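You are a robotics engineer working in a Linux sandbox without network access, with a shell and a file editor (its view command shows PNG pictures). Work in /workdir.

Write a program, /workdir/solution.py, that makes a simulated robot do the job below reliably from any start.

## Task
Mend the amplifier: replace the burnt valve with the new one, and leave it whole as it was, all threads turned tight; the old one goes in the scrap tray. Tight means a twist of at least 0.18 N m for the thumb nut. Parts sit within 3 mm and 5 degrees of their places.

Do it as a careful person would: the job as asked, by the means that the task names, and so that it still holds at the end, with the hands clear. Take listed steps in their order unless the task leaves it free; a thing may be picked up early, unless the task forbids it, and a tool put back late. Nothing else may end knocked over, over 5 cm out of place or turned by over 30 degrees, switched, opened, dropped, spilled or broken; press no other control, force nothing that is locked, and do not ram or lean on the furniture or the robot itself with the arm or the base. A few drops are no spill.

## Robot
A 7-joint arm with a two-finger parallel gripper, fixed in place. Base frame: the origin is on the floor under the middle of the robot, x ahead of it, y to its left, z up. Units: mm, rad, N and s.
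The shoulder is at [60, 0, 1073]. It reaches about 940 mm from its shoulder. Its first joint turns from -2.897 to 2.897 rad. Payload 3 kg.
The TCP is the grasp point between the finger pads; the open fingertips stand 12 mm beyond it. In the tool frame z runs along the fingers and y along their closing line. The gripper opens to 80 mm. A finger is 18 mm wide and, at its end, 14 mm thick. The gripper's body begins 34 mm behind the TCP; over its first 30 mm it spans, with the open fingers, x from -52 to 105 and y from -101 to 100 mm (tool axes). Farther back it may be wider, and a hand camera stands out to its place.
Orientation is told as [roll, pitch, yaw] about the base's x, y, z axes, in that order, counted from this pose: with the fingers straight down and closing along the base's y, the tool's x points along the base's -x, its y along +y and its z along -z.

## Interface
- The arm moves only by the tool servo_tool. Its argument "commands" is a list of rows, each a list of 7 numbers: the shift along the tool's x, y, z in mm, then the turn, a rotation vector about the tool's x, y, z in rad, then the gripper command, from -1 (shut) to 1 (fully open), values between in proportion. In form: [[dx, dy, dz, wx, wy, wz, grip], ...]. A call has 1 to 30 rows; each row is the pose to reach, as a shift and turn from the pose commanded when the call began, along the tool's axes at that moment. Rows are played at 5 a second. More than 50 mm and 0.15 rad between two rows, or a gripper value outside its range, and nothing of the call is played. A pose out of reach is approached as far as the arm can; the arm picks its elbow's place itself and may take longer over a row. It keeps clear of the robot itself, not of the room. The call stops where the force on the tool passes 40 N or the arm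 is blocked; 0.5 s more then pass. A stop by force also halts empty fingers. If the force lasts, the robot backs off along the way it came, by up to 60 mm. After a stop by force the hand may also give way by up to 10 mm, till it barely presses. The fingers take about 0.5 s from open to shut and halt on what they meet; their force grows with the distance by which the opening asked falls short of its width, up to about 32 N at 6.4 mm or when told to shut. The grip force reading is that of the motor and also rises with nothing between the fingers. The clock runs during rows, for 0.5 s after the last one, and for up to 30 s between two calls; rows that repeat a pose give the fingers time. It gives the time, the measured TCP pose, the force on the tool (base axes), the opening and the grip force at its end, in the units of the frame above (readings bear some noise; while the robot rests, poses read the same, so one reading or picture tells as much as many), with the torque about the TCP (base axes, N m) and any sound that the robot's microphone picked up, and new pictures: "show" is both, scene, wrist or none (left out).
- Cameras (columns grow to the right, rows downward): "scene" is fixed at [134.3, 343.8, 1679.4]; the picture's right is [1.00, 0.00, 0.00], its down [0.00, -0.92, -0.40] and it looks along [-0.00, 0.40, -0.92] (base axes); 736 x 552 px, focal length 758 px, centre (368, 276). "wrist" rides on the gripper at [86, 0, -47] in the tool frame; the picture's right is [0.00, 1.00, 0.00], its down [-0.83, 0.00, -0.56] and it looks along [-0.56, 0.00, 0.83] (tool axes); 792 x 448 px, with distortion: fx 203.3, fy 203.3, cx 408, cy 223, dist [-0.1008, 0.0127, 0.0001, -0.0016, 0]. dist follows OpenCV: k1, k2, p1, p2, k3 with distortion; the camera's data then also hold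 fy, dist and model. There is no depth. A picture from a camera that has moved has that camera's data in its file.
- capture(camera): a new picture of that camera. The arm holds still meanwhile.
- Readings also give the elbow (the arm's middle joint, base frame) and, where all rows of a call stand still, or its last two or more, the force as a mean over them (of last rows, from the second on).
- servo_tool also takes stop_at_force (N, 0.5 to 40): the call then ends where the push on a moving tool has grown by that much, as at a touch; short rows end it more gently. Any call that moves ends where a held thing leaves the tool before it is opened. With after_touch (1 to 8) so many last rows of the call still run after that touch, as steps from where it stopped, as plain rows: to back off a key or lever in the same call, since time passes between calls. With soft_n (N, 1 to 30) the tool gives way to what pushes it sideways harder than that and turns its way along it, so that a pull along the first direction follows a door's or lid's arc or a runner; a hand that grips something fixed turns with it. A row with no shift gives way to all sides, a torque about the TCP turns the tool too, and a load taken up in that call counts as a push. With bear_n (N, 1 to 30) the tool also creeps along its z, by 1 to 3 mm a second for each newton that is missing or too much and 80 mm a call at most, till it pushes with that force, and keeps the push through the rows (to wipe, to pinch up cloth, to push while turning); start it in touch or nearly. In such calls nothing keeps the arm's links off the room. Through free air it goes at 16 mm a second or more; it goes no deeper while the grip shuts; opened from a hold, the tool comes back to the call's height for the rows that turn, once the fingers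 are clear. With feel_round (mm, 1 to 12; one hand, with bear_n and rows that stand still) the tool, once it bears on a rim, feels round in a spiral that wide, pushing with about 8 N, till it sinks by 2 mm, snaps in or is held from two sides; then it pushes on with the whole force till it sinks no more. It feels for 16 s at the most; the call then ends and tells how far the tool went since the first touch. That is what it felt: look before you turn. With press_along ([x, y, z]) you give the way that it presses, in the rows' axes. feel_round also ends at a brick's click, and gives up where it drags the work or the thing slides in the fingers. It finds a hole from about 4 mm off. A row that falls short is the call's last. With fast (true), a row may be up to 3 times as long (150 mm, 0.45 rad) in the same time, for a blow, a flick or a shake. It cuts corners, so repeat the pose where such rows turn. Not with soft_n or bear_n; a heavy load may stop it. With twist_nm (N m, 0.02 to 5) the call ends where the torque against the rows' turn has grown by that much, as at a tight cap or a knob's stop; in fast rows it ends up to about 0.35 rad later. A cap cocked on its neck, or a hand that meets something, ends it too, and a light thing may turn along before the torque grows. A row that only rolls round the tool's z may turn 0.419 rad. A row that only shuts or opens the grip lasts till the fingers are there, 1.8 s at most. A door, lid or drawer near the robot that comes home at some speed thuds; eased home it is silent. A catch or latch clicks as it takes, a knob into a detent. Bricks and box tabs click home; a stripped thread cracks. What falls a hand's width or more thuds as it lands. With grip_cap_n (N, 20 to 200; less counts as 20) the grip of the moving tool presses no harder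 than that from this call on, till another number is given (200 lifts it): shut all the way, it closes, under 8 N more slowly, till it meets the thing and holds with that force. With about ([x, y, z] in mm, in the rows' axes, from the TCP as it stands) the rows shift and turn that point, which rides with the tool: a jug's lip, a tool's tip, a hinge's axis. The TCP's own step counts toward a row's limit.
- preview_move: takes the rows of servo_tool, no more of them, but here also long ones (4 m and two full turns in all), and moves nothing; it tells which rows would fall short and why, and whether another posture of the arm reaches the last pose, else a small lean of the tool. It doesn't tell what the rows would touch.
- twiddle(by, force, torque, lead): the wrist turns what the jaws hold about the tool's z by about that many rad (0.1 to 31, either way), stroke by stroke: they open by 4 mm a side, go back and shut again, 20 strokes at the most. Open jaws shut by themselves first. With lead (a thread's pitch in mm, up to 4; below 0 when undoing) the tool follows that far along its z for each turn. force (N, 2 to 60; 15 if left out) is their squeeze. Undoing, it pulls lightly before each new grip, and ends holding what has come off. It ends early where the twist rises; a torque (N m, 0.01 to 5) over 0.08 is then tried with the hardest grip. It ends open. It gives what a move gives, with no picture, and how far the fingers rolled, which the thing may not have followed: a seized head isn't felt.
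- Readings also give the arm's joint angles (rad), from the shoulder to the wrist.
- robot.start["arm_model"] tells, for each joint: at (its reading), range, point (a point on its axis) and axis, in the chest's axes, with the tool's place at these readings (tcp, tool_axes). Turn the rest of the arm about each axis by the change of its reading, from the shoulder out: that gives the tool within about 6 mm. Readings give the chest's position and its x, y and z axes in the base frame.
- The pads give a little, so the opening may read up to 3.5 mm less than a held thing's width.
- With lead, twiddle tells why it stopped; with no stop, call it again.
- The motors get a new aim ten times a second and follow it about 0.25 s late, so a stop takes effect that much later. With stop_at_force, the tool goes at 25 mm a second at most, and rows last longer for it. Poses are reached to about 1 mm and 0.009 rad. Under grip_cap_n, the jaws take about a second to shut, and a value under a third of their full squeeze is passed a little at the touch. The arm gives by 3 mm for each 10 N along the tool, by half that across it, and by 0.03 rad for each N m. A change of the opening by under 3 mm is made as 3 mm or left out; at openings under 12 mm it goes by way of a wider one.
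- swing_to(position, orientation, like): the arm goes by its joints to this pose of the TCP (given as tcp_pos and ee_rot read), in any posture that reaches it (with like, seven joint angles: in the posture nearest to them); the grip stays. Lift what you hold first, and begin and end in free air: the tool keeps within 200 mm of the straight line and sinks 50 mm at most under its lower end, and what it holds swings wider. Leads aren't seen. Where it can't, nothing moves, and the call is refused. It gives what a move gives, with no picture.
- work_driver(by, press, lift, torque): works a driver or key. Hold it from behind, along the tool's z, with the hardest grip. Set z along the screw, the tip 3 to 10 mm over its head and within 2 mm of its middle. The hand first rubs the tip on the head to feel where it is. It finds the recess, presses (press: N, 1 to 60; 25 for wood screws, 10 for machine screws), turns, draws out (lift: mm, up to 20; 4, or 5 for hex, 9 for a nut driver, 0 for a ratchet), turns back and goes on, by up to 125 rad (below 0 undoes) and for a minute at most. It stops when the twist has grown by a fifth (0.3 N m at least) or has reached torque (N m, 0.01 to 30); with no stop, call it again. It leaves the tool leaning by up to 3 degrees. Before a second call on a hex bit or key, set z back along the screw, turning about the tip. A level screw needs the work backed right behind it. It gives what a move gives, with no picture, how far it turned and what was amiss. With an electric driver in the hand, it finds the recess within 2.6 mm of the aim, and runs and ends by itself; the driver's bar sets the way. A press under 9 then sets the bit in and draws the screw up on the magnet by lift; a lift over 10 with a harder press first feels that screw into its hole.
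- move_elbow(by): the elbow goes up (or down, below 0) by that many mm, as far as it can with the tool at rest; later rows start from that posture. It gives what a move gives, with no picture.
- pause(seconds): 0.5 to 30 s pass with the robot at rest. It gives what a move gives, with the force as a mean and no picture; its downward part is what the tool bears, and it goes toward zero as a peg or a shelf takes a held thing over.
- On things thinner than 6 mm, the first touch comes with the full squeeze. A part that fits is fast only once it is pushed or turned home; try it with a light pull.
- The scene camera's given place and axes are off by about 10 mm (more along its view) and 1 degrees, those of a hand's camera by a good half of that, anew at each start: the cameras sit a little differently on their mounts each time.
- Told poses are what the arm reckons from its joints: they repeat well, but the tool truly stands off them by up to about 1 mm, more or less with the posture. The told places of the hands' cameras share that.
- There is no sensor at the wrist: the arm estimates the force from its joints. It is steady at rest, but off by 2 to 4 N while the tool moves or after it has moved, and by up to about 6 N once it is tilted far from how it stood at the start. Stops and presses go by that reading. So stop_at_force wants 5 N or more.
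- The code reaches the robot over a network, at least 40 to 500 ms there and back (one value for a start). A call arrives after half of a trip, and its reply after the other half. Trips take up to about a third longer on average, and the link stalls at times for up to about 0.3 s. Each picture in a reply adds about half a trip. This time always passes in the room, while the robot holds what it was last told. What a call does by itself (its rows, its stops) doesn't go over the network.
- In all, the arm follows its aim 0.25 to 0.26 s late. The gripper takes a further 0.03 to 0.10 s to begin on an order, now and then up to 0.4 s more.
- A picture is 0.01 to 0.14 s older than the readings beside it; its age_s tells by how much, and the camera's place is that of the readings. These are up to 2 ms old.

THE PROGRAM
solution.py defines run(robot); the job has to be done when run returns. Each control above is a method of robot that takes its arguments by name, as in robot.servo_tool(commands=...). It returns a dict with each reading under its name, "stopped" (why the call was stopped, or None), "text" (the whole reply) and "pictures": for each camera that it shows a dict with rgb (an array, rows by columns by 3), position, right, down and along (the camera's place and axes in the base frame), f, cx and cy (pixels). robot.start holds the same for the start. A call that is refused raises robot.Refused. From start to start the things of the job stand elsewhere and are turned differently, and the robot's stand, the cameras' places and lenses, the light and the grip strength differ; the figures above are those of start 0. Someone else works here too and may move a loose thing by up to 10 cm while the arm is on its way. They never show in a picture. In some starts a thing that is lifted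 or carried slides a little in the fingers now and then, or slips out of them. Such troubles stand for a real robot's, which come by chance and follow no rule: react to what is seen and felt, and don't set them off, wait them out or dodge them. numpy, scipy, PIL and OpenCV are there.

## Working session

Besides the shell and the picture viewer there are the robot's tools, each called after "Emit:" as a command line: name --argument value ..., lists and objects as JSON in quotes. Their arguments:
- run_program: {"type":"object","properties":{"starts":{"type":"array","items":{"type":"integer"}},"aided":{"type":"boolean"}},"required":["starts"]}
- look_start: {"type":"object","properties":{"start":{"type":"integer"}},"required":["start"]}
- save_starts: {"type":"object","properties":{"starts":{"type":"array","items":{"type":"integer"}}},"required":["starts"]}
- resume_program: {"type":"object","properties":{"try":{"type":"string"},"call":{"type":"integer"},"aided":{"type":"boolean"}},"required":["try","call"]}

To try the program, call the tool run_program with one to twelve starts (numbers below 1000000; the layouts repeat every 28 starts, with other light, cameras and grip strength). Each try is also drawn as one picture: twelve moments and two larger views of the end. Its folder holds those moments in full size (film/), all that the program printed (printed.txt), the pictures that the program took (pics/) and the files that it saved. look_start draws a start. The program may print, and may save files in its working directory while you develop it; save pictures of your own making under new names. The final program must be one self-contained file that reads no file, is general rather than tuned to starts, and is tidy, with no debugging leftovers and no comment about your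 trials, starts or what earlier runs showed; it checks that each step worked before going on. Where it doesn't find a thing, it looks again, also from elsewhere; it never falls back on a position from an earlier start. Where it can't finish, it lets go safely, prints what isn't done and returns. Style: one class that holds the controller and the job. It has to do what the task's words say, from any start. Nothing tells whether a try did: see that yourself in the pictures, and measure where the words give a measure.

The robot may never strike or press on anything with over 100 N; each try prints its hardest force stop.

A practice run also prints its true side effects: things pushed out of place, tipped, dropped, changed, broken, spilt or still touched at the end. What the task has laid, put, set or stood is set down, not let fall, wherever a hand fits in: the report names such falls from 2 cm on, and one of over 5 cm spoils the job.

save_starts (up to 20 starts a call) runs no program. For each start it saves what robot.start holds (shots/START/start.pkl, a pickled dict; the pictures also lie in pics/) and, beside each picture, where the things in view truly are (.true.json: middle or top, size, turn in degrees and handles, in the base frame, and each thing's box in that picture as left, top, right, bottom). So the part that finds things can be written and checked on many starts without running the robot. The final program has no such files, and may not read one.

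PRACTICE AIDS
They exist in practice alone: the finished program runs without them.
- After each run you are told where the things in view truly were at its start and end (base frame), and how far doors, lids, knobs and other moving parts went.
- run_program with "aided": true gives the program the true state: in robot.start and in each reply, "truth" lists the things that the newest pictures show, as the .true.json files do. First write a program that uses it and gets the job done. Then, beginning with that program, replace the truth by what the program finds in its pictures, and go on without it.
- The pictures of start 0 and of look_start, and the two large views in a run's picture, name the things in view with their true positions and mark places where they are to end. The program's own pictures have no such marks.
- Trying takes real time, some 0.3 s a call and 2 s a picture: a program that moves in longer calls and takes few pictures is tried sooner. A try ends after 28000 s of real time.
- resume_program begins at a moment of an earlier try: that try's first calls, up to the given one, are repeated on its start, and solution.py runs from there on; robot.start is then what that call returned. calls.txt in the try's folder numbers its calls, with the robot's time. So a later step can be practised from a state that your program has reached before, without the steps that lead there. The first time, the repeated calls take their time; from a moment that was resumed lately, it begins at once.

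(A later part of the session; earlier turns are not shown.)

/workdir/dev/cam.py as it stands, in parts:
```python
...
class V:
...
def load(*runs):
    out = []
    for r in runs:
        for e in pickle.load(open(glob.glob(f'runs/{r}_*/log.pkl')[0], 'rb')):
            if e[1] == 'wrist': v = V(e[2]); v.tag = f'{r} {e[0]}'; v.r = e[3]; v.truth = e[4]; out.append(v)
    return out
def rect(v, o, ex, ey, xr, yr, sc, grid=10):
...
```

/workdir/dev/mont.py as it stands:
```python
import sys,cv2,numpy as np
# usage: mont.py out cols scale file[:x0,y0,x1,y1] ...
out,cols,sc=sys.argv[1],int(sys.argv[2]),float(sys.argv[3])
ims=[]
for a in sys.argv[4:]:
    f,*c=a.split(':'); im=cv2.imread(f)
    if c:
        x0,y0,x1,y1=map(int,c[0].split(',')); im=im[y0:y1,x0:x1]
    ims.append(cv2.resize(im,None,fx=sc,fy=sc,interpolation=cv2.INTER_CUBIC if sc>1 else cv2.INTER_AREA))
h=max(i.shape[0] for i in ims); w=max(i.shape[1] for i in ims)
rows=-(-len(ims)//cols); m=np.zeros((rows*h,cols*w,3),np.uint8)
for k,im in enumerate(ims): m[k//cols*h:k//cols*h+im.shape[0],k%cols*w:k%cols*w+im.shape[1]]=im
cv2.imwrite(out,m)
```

View /workdir/v/a.png

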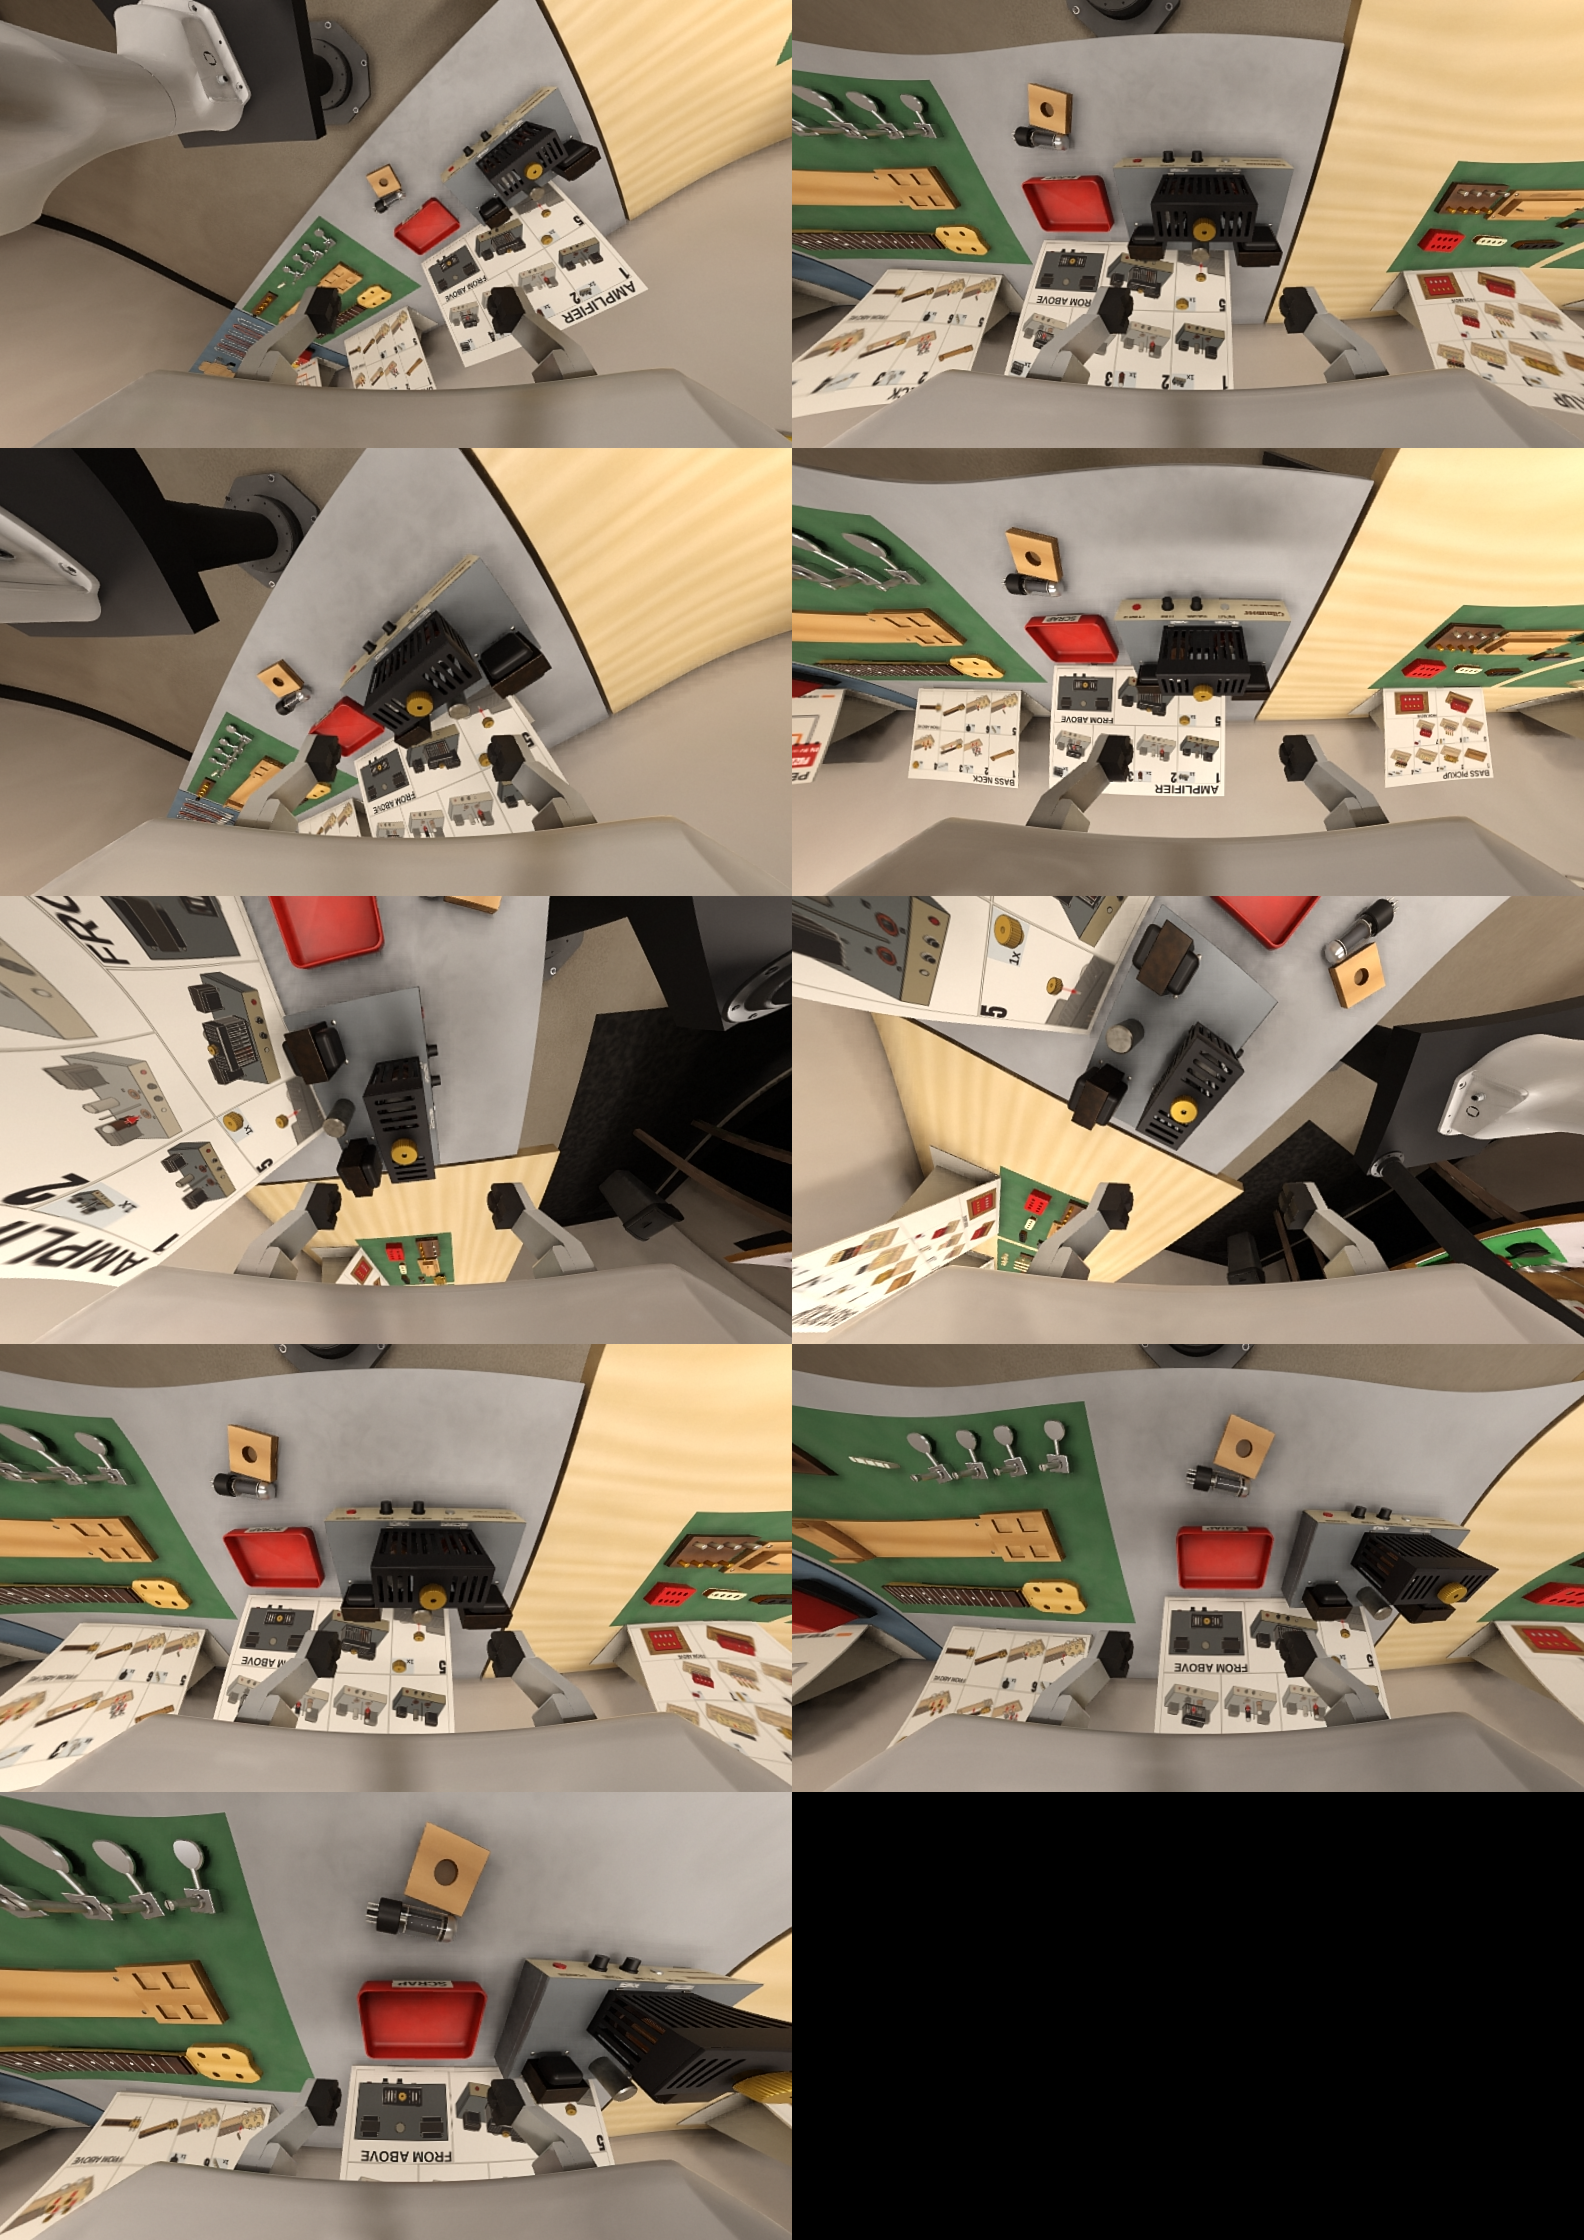

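```bash
cd /workdir && python dev/mont.py v/a.png 4 0.6 $(for i in $(seq 0 15); do echo shots/$i/pics/000_scene.png; done) && python dev/mont.py v/b.png 4 0.6 $(for i in $(seq 16 27); do echo shots/$i/pics/000_scene.png; done)
python - <<'E'
import json,numpy as np,pickle
for i in range(28):
    T={}
    for c in ('scene','wrist'):
        for t in json.load(open(f'shots/{i}/pics/000_{c}.true.json'))['things']: T.setdefault(t['name'],t)
    s=pickle.load(open(f'shots/{i}/start.pkl','rb'))
    c=T.get('valve cage'); a=np.radians(c['yaw']); A=np.array([[np.cos(a),-np.sin(a)],[np.sin(a),np.cos(a)]]); o=np.array(c['centre'][:2])
    f=lambda n,k='centre': (np.round((np.array(T[n][k][:2])-o)@A).astype(int).tolist(), int((T[n]['yaw']-c['yaw']+180)%360-180)) if n in T else None
    print(i,o,c['yaw'],'valve',f('new valve'),'tray',f('scrap','top'),'holder',f('valve holder'),'robot',np.round((np.array([60,0])-o)@A),'tcp',np.round((np.array(s['tcp_pos'][:2])-o)@A), s['tcp_pos'][2], s['pictures']['scene']['rgb'].shape[:2], round(s['pictures']['wrist']['f']))
E
```

```text
0 [ 40. 706.] 0.0 valve ([82, -106], -27) tray ([255, 47], 0) holder ([220, -98], 0) robot [  20. -706.] tcp [ 236. -268.] 1083.9 (552, 736) 203
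1 [174. 612.] -45.0 valve ([267, -76], 89) tray ([255, 47], 0) holder ([238, -120], -19) robot [ 352. -513.] tcp [ 128. -145.] 1144.8 (552, 736) 203
2 [ 90. 656.] 0.0 valve ([82, -108], 173) tray ([255, 47], 0) holder None robot [ -30. -656.] tcp [ 252. -356.] 1156.5 (552, 736) 203
3 [245. 612.] -45.0 valve ([289, -149], -150) tray ([255, 47], 0) holder None robot [ 302. -564.] tcp [ -25. -285.] 1105.0 (552, 736) 203
4 [556. 210.] -90.0 valve ([299, -154], -97) tray ([255, 47], 0) holder ([220, -98], 0) robot [ 210. -496.] tcp [210. -48.] 1176.5 (552, 736) 203
5 [456. 510.] -90.0 valve ([97, -117], -109) tray ([255, 47], 0) holder ([220, -98], 0) robot [ 510. -396.] tcp [437.  -2.] 1118.2 (552, 736) 203
6 [386. 400.] -45.0 valve ([308, -107], -157) tray ([255, 47], 0) holder None robot [  52. -513.] tcp [-90.  -5.] 1089.0 (552, 736) 203
7 [139. 648.] -45.0 valve ([220, -180], -136) tray ([255, 47], 0) holder ([220, -98], 0) robot [ 402. -514.] tcp [170. -90.] 1189.6 (552, 736) 203
8 [ 90. 556.] 0.0 valve ([35, -137], -110) tray ([255, 47], 0) holder ([220, -98], 0) robot [ -30. -556.] tcp [ 273. -140.] 1151.6 (552, 736) 203
9 [ 542. -103.] -135.0 valve ([190, -99], -70) tray ([255, 47], 0) holder None robot [ 268. -414.] tcp [ -83. -138.] 1145.6 (552, 736) 203
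10 [245. 612.] -45.0 valve ([222, -167], -82) tray ([255, 47], 0) holder None robot [ 302. -564.] tcp [ -15. -131.] 1161.2 (552, 736) 203
11 [174. 683.] -45.0 valve ([103, -132], -28) tray ([255, 47], 0) holder ([220, -98], 0) robot [ 402. -564.] tcp [470. -82.] 1103.2 (552, 736) 203
12 [ 506. -209.] -135.0 valve ([-16, -91], 107) tray ([255, 47], 0) holder ([221, -98], 0) robot [ 168. -463.] tcp [197. -21.] 1152.6 (552, 736) 203
13 [103. 683.] -45.0 valve ([216, -106], -166) tray ([255, 47], 0) holder ([271, -95], 13) robot [ 453. -513.] tcp [227. -97.] 1188.1 (552, 736) 203
14 [606. 360.] -90.0 valve ([94, -162], -156) tray ([255, 47], 0) holder ([220, -98], 0) robot [ 360. -546.] tcp [ 134. -169.] 1131.9 (552, 736) 203
15 [139. 577.] -45.0 valve ([-47, -101], -73) tray ([255, 47], 0) holder ([220, -98], 0) robot [ 352. -464.] tcp [ -27. -158.] 1112.5 (552, 736) 203
16 [ 90. 656.] 0.0 valve ([59, -121], -15) tray ([255, 47], 0) holder None robot [ -30. -656.] tcp [-283. -294.] 1157.7 (552, 736) 203
17 [ 310. -556.] 180.0 valve ([221, 3], -47) tray ([78, -124], 178) holder ([220, -98], 0) robot [ 250. -556.] tcp [   4. -180.] 1115.7 (552, 736) 203
18 [606. 260.] -90.0 valve ([249, -186], 155) tray ([255, 47], 0) holder None robot [ 260. -546.] tcp [ -84. -363.] 1191.8 (552, 736) 203
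19 [139. 648.] -45.0 valve ([341, -110], -151) tray ([255, 47], 0) holder ([287, -103], 26) robot [ 402. -514.] tcp [453. -48.] 1112.0 (552, 736) 203
20 [386. 612.] -45.0 valve ([211, -160], -174) tray ([255, 47], 0) holder ([301, -143], -32) robot [ 202. -663.] tcp [ 220. -204.] 1125.4 (552, 736) 203
21 [315. 683.] -45.0 valve ([320, -175], -83) tray ([255, 47], 0) holder None robot [ 303. -663.] tcp [  33. -244.] 1123.2 (552, 736) 203
22 [506. 260.] -90.0 valve ([248, -150], -157) tray ([255, 47], 0) holder ([290, -85], -28) robot [ 260. -446.] tcp [ 276. -132.] 1147.9 (552, 736) 203
23 [556. 410.] -90.0 valve ([302, 24], -112) tray ([320, 119], -5) holder None robot [ 410. -496.] tcp [479. -52.] 1168.3 (552, 736) 203
24 [456. 510.] -90.0 valve ([130, -168], -93) tray ([255, 47], 0) holder None robot [ 510. -396.] tcp [   7. -396.] 1122.3 (552, 736) 203
25 [174. 683.] -45.0 valve ([156, -194], -116) tray ([255, 47], 0) holder None robot [ 402. -564.] tcp [-123. -367.] 1178.8 (552, 736) 203
26 [ 648. -209.] -135.0 valve ([315, -100], -157) tray ([255, 47], 0) holder None robot [ 268. -564.] tcp [ 405. -194.] 1187.0 (552, 736) 203
27 [174. 683.] -45.0 valve ([57, -136], -19) tray ([255, 47], 0) holder ([220, -98], 0) robot [ 402. -564.] tcp [ 391. -171.] 1131.0 (552, 736) 203
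```

View /workdir/v/a.png

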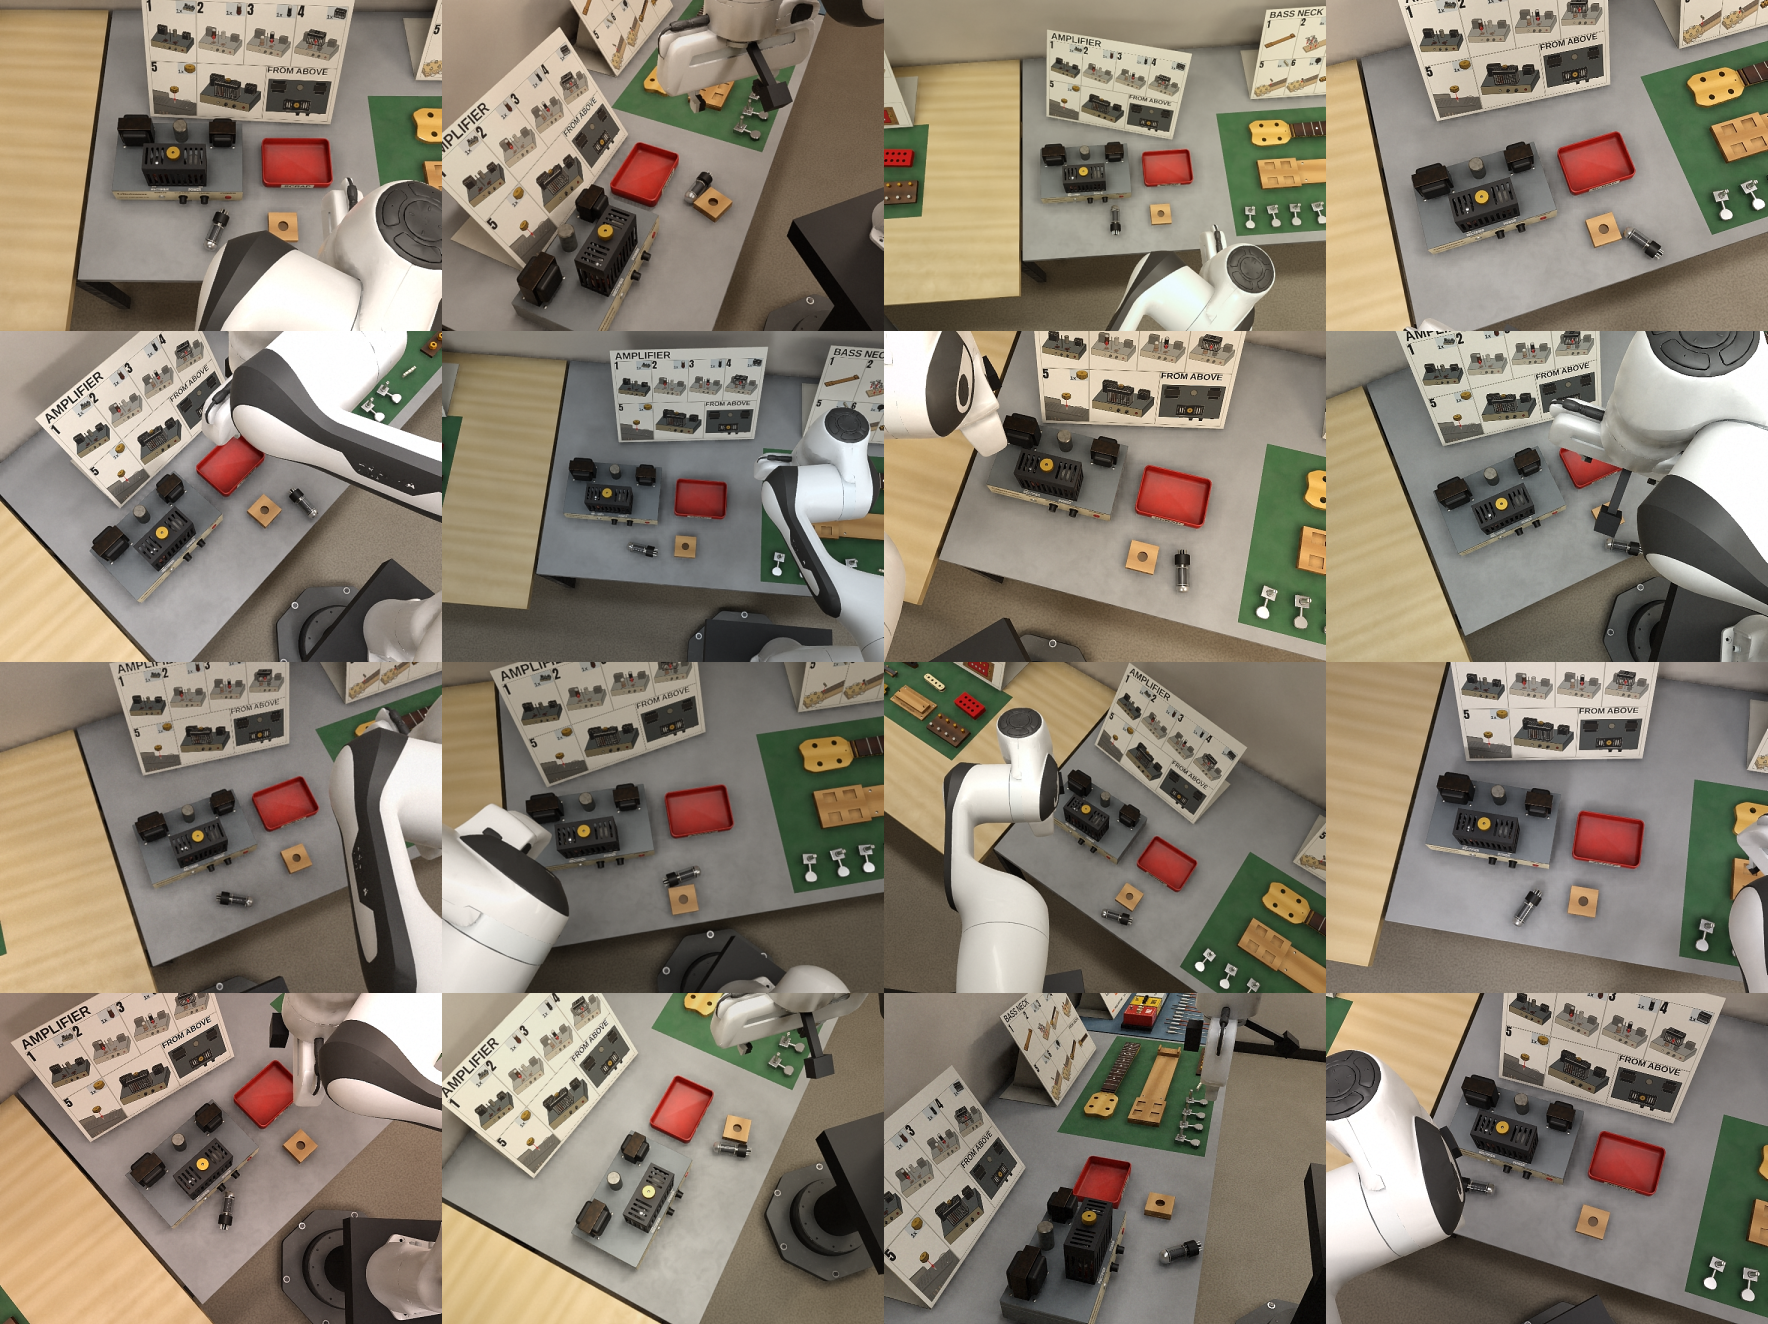

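```bash
cd /workdir && cat > dev/t1.py <<'E'
import sys; sys.path.insert(0,'dev')
from cam import *
ims=[]
for k in (1,2,3,5,9,12,13,15,17,19,21,23):
    L=pickle.load(open(f'runs/017_start{k}/log.pkl','rb'))
    e=[e for e in L if e[0]=='valve'][0]; v=V(e[2]); T={t['name']:t for t in e[4]}
    c=T['new valve']['centre']; yaw=np.radians([t for t in L[0][4] if t['name']=='valve cage'][0]['yaw'])
    im=rect(v,[c[0],c[1],756],[np.cos(yaw),np.sin(yaw),0],[-np.sin(yaw),np.cos(yaw),0],(-100,100),(-100,100),2,0)
    cv2.putText(im,str(k),(5,20),0,.7,(0,0,255),2); ims.append(im)
cv2.imwrite('v/a.png',np.vstack([np.hstack(ims[i:i+4]) for i in (0,4,8)]))
E
python dev/t1.py
```

```text
(no output)
```

View /workdir/v/a.png

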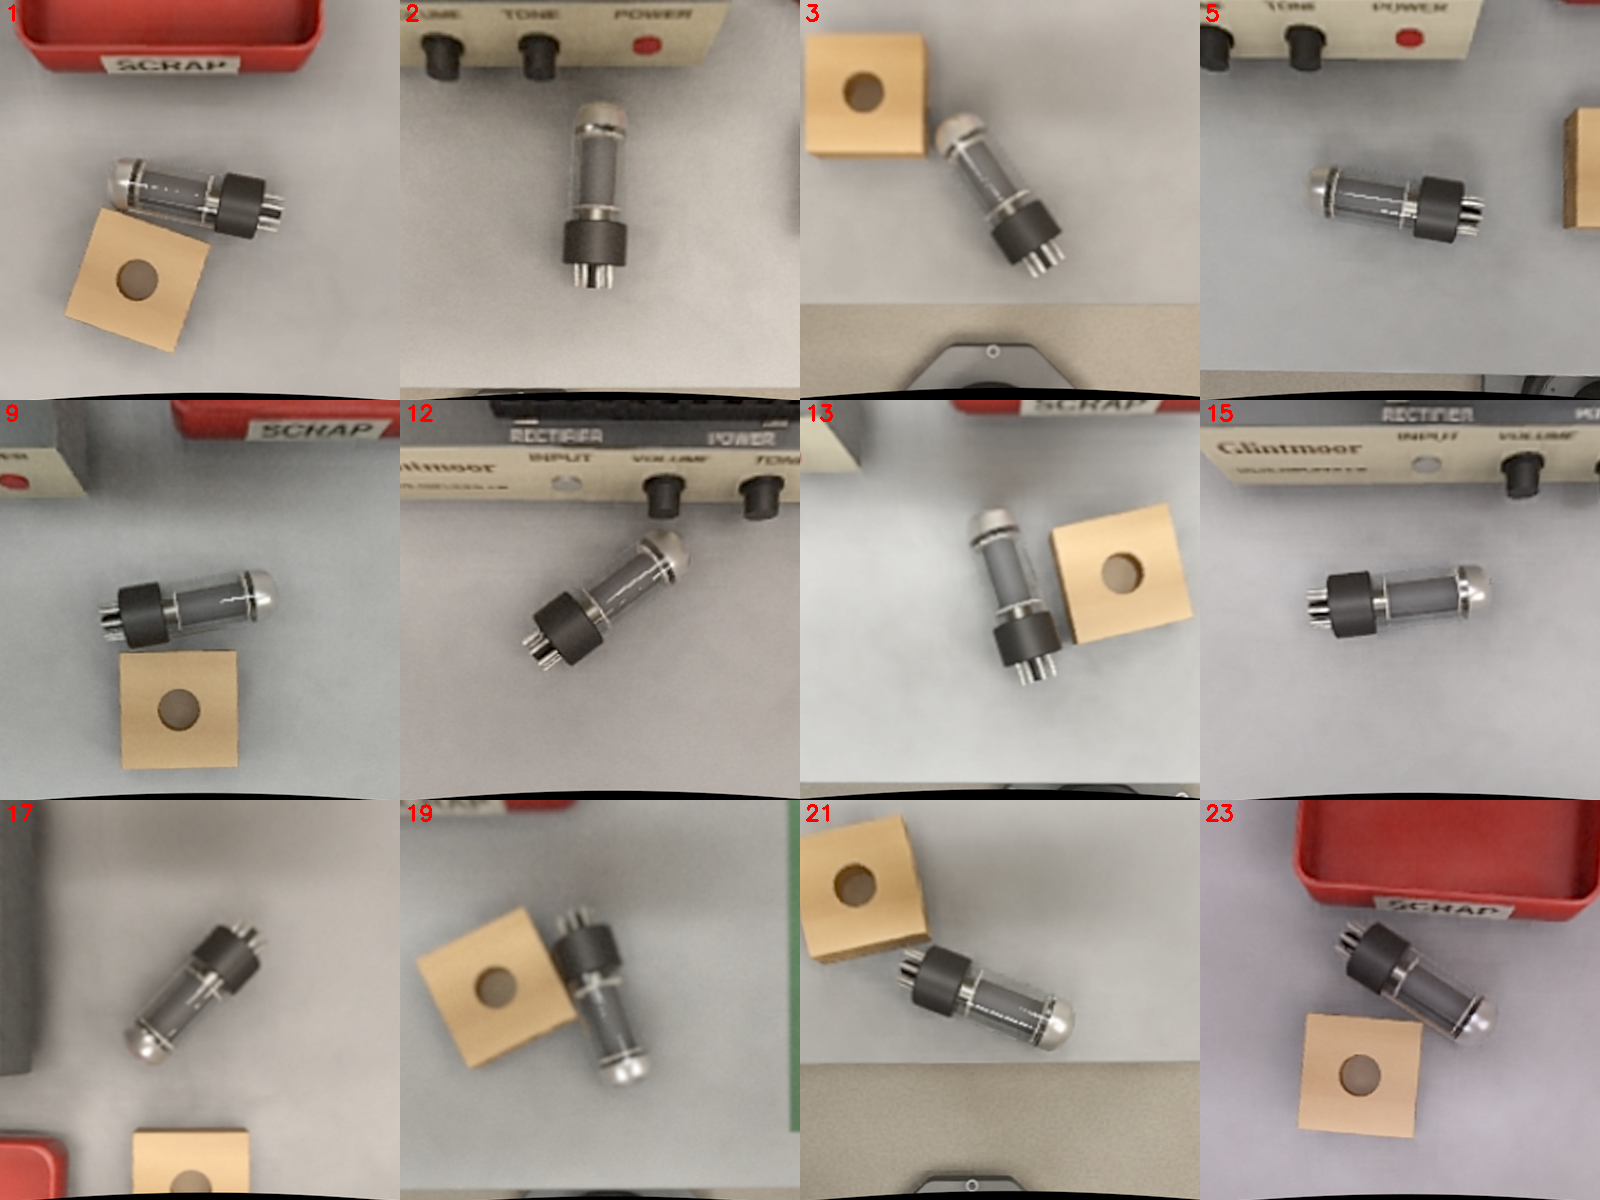

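```bash
cd /workdir && for f in e2 e3 e4 e5 e6 e10 e11; do echo "--- $f"; cat dev/$f.py; done; cat runs/005_start0/printed.txt | cut -c1-420 | head -30
```

```text
--- e2
def run(robot):
    b = B(robot)
    nut = np.array(b.truth['thumb nut']['centre'])
    R = down(np.pi/2*0.7)
    b.go(nut + [0, 0, 100], R); b.go(nut + [0, 0, 40], R); b.jaws(45)
    b.go(nut + [0, 0, 8], R, stop_at_force=8); b.say(); b.go(nut + [0, 0, 6.5], R); b.say(); b.snap('a')
    for k in range(4):
        b.note(robot.twiddle(by=-12.5, force=20, lead=-1.0, torque=0.5)); b.full(); print({k: v for k, v in b.r.items() if k not in ('text', 'truth', 'pictures')}.keys())
        b.snap('t'); print(b.truth['thumb nut'])
        if b.r['grip_width'] < 27: break
--- e3
def run(robot):
    b = B(robot); b.grip = -1
    b.jaws(0); b.say()
    R = down(0.6)
    b.go(b.p + [0, 0, 60]); b.swing([10, 620, 1000], R); b.snap('nut in hand'); b.say(); print(b.truth['thumb nut'])
    b.go([10, 570, 970], R); b.go([10, 570, 775], R); b.go([10, 570, 750], R, stop_at_force=6); b.say(); print(b.truth['thumb nut'])
    b.jaws(45); b.go([10, 570, 800], R); b.snap('nut'); print(b.truth['thumb nut'])
    R = down(0)
    b.go([10, 570, 960], R); b.jaws(80); b.go([40, 706, 940], R); b.snap('stud')
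    b.go([40, 706, 875], R, stop_at_force=6); b.say(); b.jaws(0); b.say(); b.snap('cage')
    b.go([40, 706, 895], R, step=10); b.say(); b.go([40, 706, 1000], R); b.say(); b.snap('cage up'); print(b.truth['valve cage'])
    pass
    b.go([200, 520, 1000], R); b.go([200, 520, 840], R); b.go([200, 520, 810], R, stop_at_force=6); b.say(); b.jaws(80); b.go([200, 520, 960], R); b.snap('cage down');  print(b.truth['valve cage'])
    R = down(np.pi/2)
    b.go([76, 706, 960], R); b.snap('open1'); b.go([76, 706, 925], R); b.snap('open2')
--- e4
def run(robot):
    b = B(robot); b.grip = 1
    R = down(0); b.go([76, 706, 960]); b.go([76, 706, 960], R); b.jaws(50)
    b.go([76, 706, 890], R); b.go([76, 706, 852], R, step=5, stop_at_force=6); b.say(); b.snap('pre')
    b.jaws(0); b.say()
    for k in range(8):
        b.rel([0, 0, -2], n=2); b.say(k)
    b.go([76, 706, 1000], R); b.snap('in hand'); print(b.truth['burnt valve'])
    b.go([295, 730, 1000], R); b.go([295, 730, 840], R); b.go([295, 730, 800], R, step=5, stop_at_force=6); b.say(); b.snap('tray'); print(b.truth['burnt valve'])
    b.jaws(60); b.go([295, 730, 1000], R);  b.snap('tray2'); print(b.truth['burnt valve'])
    b.jaws(80)
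    R = down(np.pi/2)
    b.go([76, 730, 1000], R); b.go([76, 760, 925], R); b.snap('socket')
    b.go([90, 680, 925], down(2.6)); b.go([100, 680, 860], stop_at_force=6); b.say(); b.snap('socket2')
--- e5
def run(robot):
    b = B(robot)
    v = np.array([122., 600, 755]); a = np.radians(-117); A = np.array([np.cos(a), np.sin(a), 0])
    R = down(a + np.pi)
    b.go(v + [0, 0, 200], R); b.jaws(50)
    g = v + A * 15
    b.go(g + [0, 0, 60], R); b.snap('pre'); b.go(g + [0, 0, 20], R); b.go(g + [0, 0, 1], R, step=5, stop_at_force=6); b.say(); b.snap('pre2'); b.jaws(0); b.say(); b.snap('held0')
    b.go(g + [0, 0, 250], R); b.snap('held'); print(b.truth['new valve'])
    R = side(0, 0); p = np.array([260., 608, 1000])
    b.go([260, 560, 1000]);
    q = b.ik(p, R, [1.3, .5, 0, 1.8, 1.5, 1.5, -2.3]); print(q, b.fk(q)[0]); q = b.ik(p, R, [1.3, .5, 0, 1.8, -1.5, 1.5, .7]); print(q, b.fk(q)[0])
    b.swing(p, R); b.snap('side'); b.snap('side', 'scene'); print(b.truth['new valve'])
    b.go([260, 608, 840], R); b.say(); b.snap('over'); print(b.truth['new valve'])
    b.go([260, 608, 795], R, step=5, stop_at_force=6); b.say(); b.snap('in'); b.snap('side', 'scene'); print(b.truth['new valve'])
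    b.jaws(60); b.rel([0, 0, -50], n=2); b.snap('out'); print(b.truth['new valve'])
    b.go(b.p + [0, 0, 200]); b.swing([260, 608, 1000], down(1.2)); b.go([260, 608, 880]); b.snap('top')
--- e6
def lie(a, e, dip=0.):
    # valve top points to azimuth a
    return rz(a) @ rv([0, np.pi / 2 + dip, 0]) @ side(np.pi, e)
def run(robot):
    b = B(robot); b.grip = 1; R = down(0)
    b.go([40, 706, 875], R, stop_at_force=6); b.jaws(0)
    b.go([40, 706, 895], R, step=10); b.go([40, 706, 1010], R)
    b.go([-75, 560, 1010], R); b.go([-75, 560, 840], R); b.go([-75, 560, 810], R, step=5, stop_at_force=6); b.jaws(80); b.go([-75, 560, 1000], R)
    e = np.radians(8); R = side(np.radians(-40), e); p = np.array([76, 706, 852.])
    b.swing(p - R[:, 2] * 60 + [0, 0, 130], R); b.jaws(40)
    b.go(p - R[:, 2] * 60, R); b.snap('pre'); b.go(p, R, step=5, stop_at_force=8); b.say(); b.go(p, R); b.say(); b.jaws(0); b.say(); b.snap('held'); b.snap('held', 'scene')
    b.go(p + [0, 0, 20], R, step=2); b.say(); b.snap('up'); print(b.truth['burnt valve'])
    b.go(p + [0, 0, 150], R); 
    R = lie(np.pi, e, .035); g = np.array([275, 753, 759.])
    b.swing(g + [0, 0, 250], R); b.go(g + [0, 0, 25], R); b.go(g - [0, 0, 5], R, step=5, stop_at_force=6); b.say(); b.snap('tray'); print(b.truth['burnt valve'])
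    b.jaws(45); b.go(g + [0, 0, 250], R); b.snap('tray2'); print(b.truth['burnt valve'])
    v = np.array([122., 600, 755]); a = np.radians(-117); A = np.array([np.cos(a), np.sin(a), -.035]); R = lie(a, e, .035)
    g = v + A * 19
    b.swing(g + [0, 0, 250], R); b.go(g + [0, 0, 30], R); b.go(g, R, step=5, stop_at_force=8); b.say(); b.jaws(0); b.say(); b.go(g + [0, 0, 250], R); b.snap('new held')
    R = side(np.radians(-40), e)
    b.swing(p + [0, 0, 150], R); b.go(p + [0, 0, 25], R); b.go(p + [0, 0, 18], R); b.say(); b.snap('over'); print(b.truth['new valve'])
--- e10
def run(robot):
    b = B(robot); b.grip = -1; R = down(np.pi / 2)
    p0 = np.array([40, 706, 921.])
    for off in ([0, 0], [1, 0], [0, 1], [-1.5, 0], [0, -1.5], [2, 0], [0, 2], [-3, 0], [0, -3], [0, 0]):
        p = p0 + [*off, 0]
        b.go(p, R, hold=1); q = b.p
        b.go(p - [0, 0, 16], R, step=2, stop_at_force=6, show='wrist'); t = b.truth['thumb nut']
        print(off, (q - p0).round(1), (b.p - p0).round(1), b.r['force'], t['centre'], t['tilt'], t['yaw'], b.r['text'].split('\n')[-1][:30])
        if off == [0, 0] and b.r['time'] > 510: break
        b.go([*b.p[:2], 921], step=4)
    for k in range(5):
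        b.note(robot.twiddle(by=12.5, force=15, lead=0.8, torque=0.25)); b.snap('t'); short(b, k, 'thumb nut'); print(b.r['time'], b.r['ee_rot'], b.r['joint angles'])
        if b.r['stopped']: break
--- e11
def run(robot):
    b = B(robot); b.grip = 0; R = down(1.3)
    b.go([40, 706, 903.5], R, hold=1); b.go([40, 706, 903.5], R, hold=1)
    def s(tag): print(tag, 'yaw', round(np.degrees(b.r['ee_rot'][2]), 1), 'Mz', b.r['moment'][2], 'F', b.r['force'], 'nut', b.truth['thumb nut']['yaw'], 'cage', b.truth['valve cage']['yaw'], b.r['stopped'], [l for l in b.r['text'].split('\n') if 'heard' in l])
    for k in range(3): b.rel([0, 0, 0], [0, 0, .03]); s('free+')
    for k in range(3): b.rel([0, 0, 0], [0, 0, -.03]); s('free-')
    b.jaws(0); s('shut')
    for k in range(4): b.rel([0, 0, 0], [0, 0, -.03], show='wrist'); s('undo')
    for k in range(16):
        b.rel([0, 0, 0], [0, 0, .04], show='wrist'); s('do')
    b.jaws(40)
##  time: 7.6 | tcp_pos: [39.4, 706.1, 906.1] | ee_rot: [0.0, 0.0, 1.096] | force: [-0.1, -0.5, 2.1] | moment: [0.16, -0.23, 0.19] | grip_width: 45.1 | grasp_force: 0.0 | joint angles: [1.407, 0.677, 0.241, 1.534, -0.183, 0.955, 0.606]  | stopped: None
##  time: 8.7 | tcp_pos: [40.6, 706.2, 904.1] | ee_rot: [0.0, 0.0, 1.105] | force: [-0.1, 0.4, 1.9] | moment: [-0.09, -0.25, 0.22] | grip_width: 45.1 | grasp_force: 0.1 | joint angles: [1.403, 0.679, 0.241, 1.534, -0.185, 0.951, 0.595]  | stopped: None
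##  time: 60.3 | tcp_pos: [39.9, 705.5, 906.2] | ee_rot: [0.009, 0.003, -2.107] | force: [1.1, -1.3, 1.2] | mean force: [1.14, -1.31, 1.25] | moment: [0.19, 0.14, 0.09] | grip_width: 38.8 | grasp_force: 0.0 | joint angles: [1.012, 0.834, 0.777, 1.506, -0.646, 1.072, -2.234] | elbow: [155.9, 263.0, 1241.1] | chest position: [-0.0, 0.0, 1073.0] | chest axes: [[1.0, 0.0, 0.0], [0.0, 1.0, 0.0], [0.0, 0.0, 1.0]] | fingers
dict_keys(['stopped', 'time', 'tcp_pos', 'ee_rot', 'force', 'mean force', 'moment', 'grip_width', 'grasp_force', 'joint angles', 'elbow', 'chest position', 'chest axes', 'fingers rolled', 'strokes'])
{'name': 'thumb nut', 'centre': [40.0, 706.0, 900.0], 'size': [25.0, 25.0, 16.0], 'yaw': -2.0, 'tilt': 0, 'foot_top_z': [892.0, 908.0]}
##  time: 119.9 | tcp_pos: [40.2, 706.1, 908.0] | ee_rot: [0.005, 0.008, -2.164] | force: [0.6, -0.1, -0.1] | mean force: [0.62, -0.18, -0.12] | moment: [0.17, -0.22, -0.01] | grip_width: 38.8 | grasp_force: 0.1 | joint angles: [1.016, 0.826, 0.768, 1.51, -0.637, 1.061, -2.18] | elbow: [154.9, 262.0, 1244.0] | chest position: [-0.0, 0.0, 1073.0] | chest axes: [[1.0, 0.0, 0.0], [0.0, 1.0, 0.0], [0.0, 0.0, 1.0]] | fing
dict_keys(['stopped', 'time', 'tcp_pos', 'ee_rot', 'force', 'mean force', 'moment', 'grip_width', 'grasp_force', 'joint angles', 'elbow', 'chest position', 'chest axes', 'fingers rolled', 'strokes'])
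{'name': 'thumb nut', 'centre': [40.0, 706.0, 901.0], 'size': [25.0, 25.0, 16.0], 'yaw': -4.0, 'tilt': 0, 'foot_top_z': [893.0, 909.0]}
##  time: 179.8 | tcp_pos: [39.9, 705.9, 910.9] | ee_rot: [-0.007, 0.024, -2.225] | force: [0.1, 0.8, 2.9] | mean force: [-0.01, 0.8, 2.94] | moment: [-0.06, -0.13, -0.06] | grip_width: 38.8 | grasp_force: 0.0 | joint angles: [1.009, 0.81, 0.766, 1.532, -0.637, 1.035, -2.115] | elbow: [155.1, 259.1, 1247.9] | chest position: [-0.0, 0.0, 1073.0] | chest axes: [[1.0, 0.0, 0.0], [0.0, 1.0, 0.0], [0.0, 0.0, 1.0]] | finge
dict_keys(['stopped', 'time', 'tcp_pos', 'ee_rot', 'force', 'mean force', 'moment', 'grip_width', 'grasp_force', 'joint angles', 'elbow', 'chest position', 'chest axes', 'fingers rolled', 'strokes'])
{'name': 'thumb nut', 'centre': [40.0, 706.0, 903.0], 'size': [25.0, 25.0, 16.0], 'yaw': -8.0, 'tilt': 0, 'foot_top_z': [895.0, 911.0]}
##  time: 236.1 | tcp_pos: [40.2, 705.1, 918.1] | ee_rot: [0.03, 0.011, -0.998] | force: [1.4, -0.7, 0.9] | moment: [0.2, 0.19, -0.05] | grip_width: 25.2 | grasp_force: 18.1 | joint angles: [0.899, 0.895, 0.946, 1.52, -0.805, 1.119, -3.266] | elbow: [180.1, 257.9, 1232.9] | chest position: [-0.0, 0.0, 1073.0] | chest axes: [[1.0, 0.0, 0.0], [0.0, 1.0, 0.0], [0.0, 0.0, 1.0]] | fingers rolled: -10.647 | strokes: 6 | st
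dict_keys(['stopped', 'time', 'tcp_pos', 'ee_rot', 'force', 'moment', 'grip_width', 'grasp_force', 'joint angles', 'elbow', 'chest position', 'chest axes', 'fingers rolled', 'strokes'])
{'name': 'thumb nut', 'centre': [40.0, 706.0, 908.0], 'size': [25.0, 25.0, 16.0], 'yaw': -169.0, 'tilt': 3, 'foot_top_z': [899.0, 917.0]}
```

```bash
cd /workdir && python - <<'E'
import pickle,glob,cv2,numpy as np
ims=[]
for r in ('007','008','009','010','012','014','015'):
    L=pickle.load(open(glob.glob(f'runs/{r}_*/log.pkl')[0],'rb'))
    print(r,[e[0] for e in L])
E
```

```text
007 ['nut in hand', 'nut', 'stud', 'cage', 'cage up', 'cage down', 'open1', 'open2']
008 ['pre', 'in hand', 'tray', 'tray2', 'socket', 'socket2']
009 ['pre', 'pre2', 'held0', 'held', 'side', 'side', 'over', 'in', 'side', 'out', 'top']
010 ['pre', 'held', 'held', 'up', 'tray', 'tray2', 'new held', 'over']
012 ['seated']
014 ['cage', 'cage held', 'cage on', 'nut held']
015 ['t', 't', 't', 't']
```

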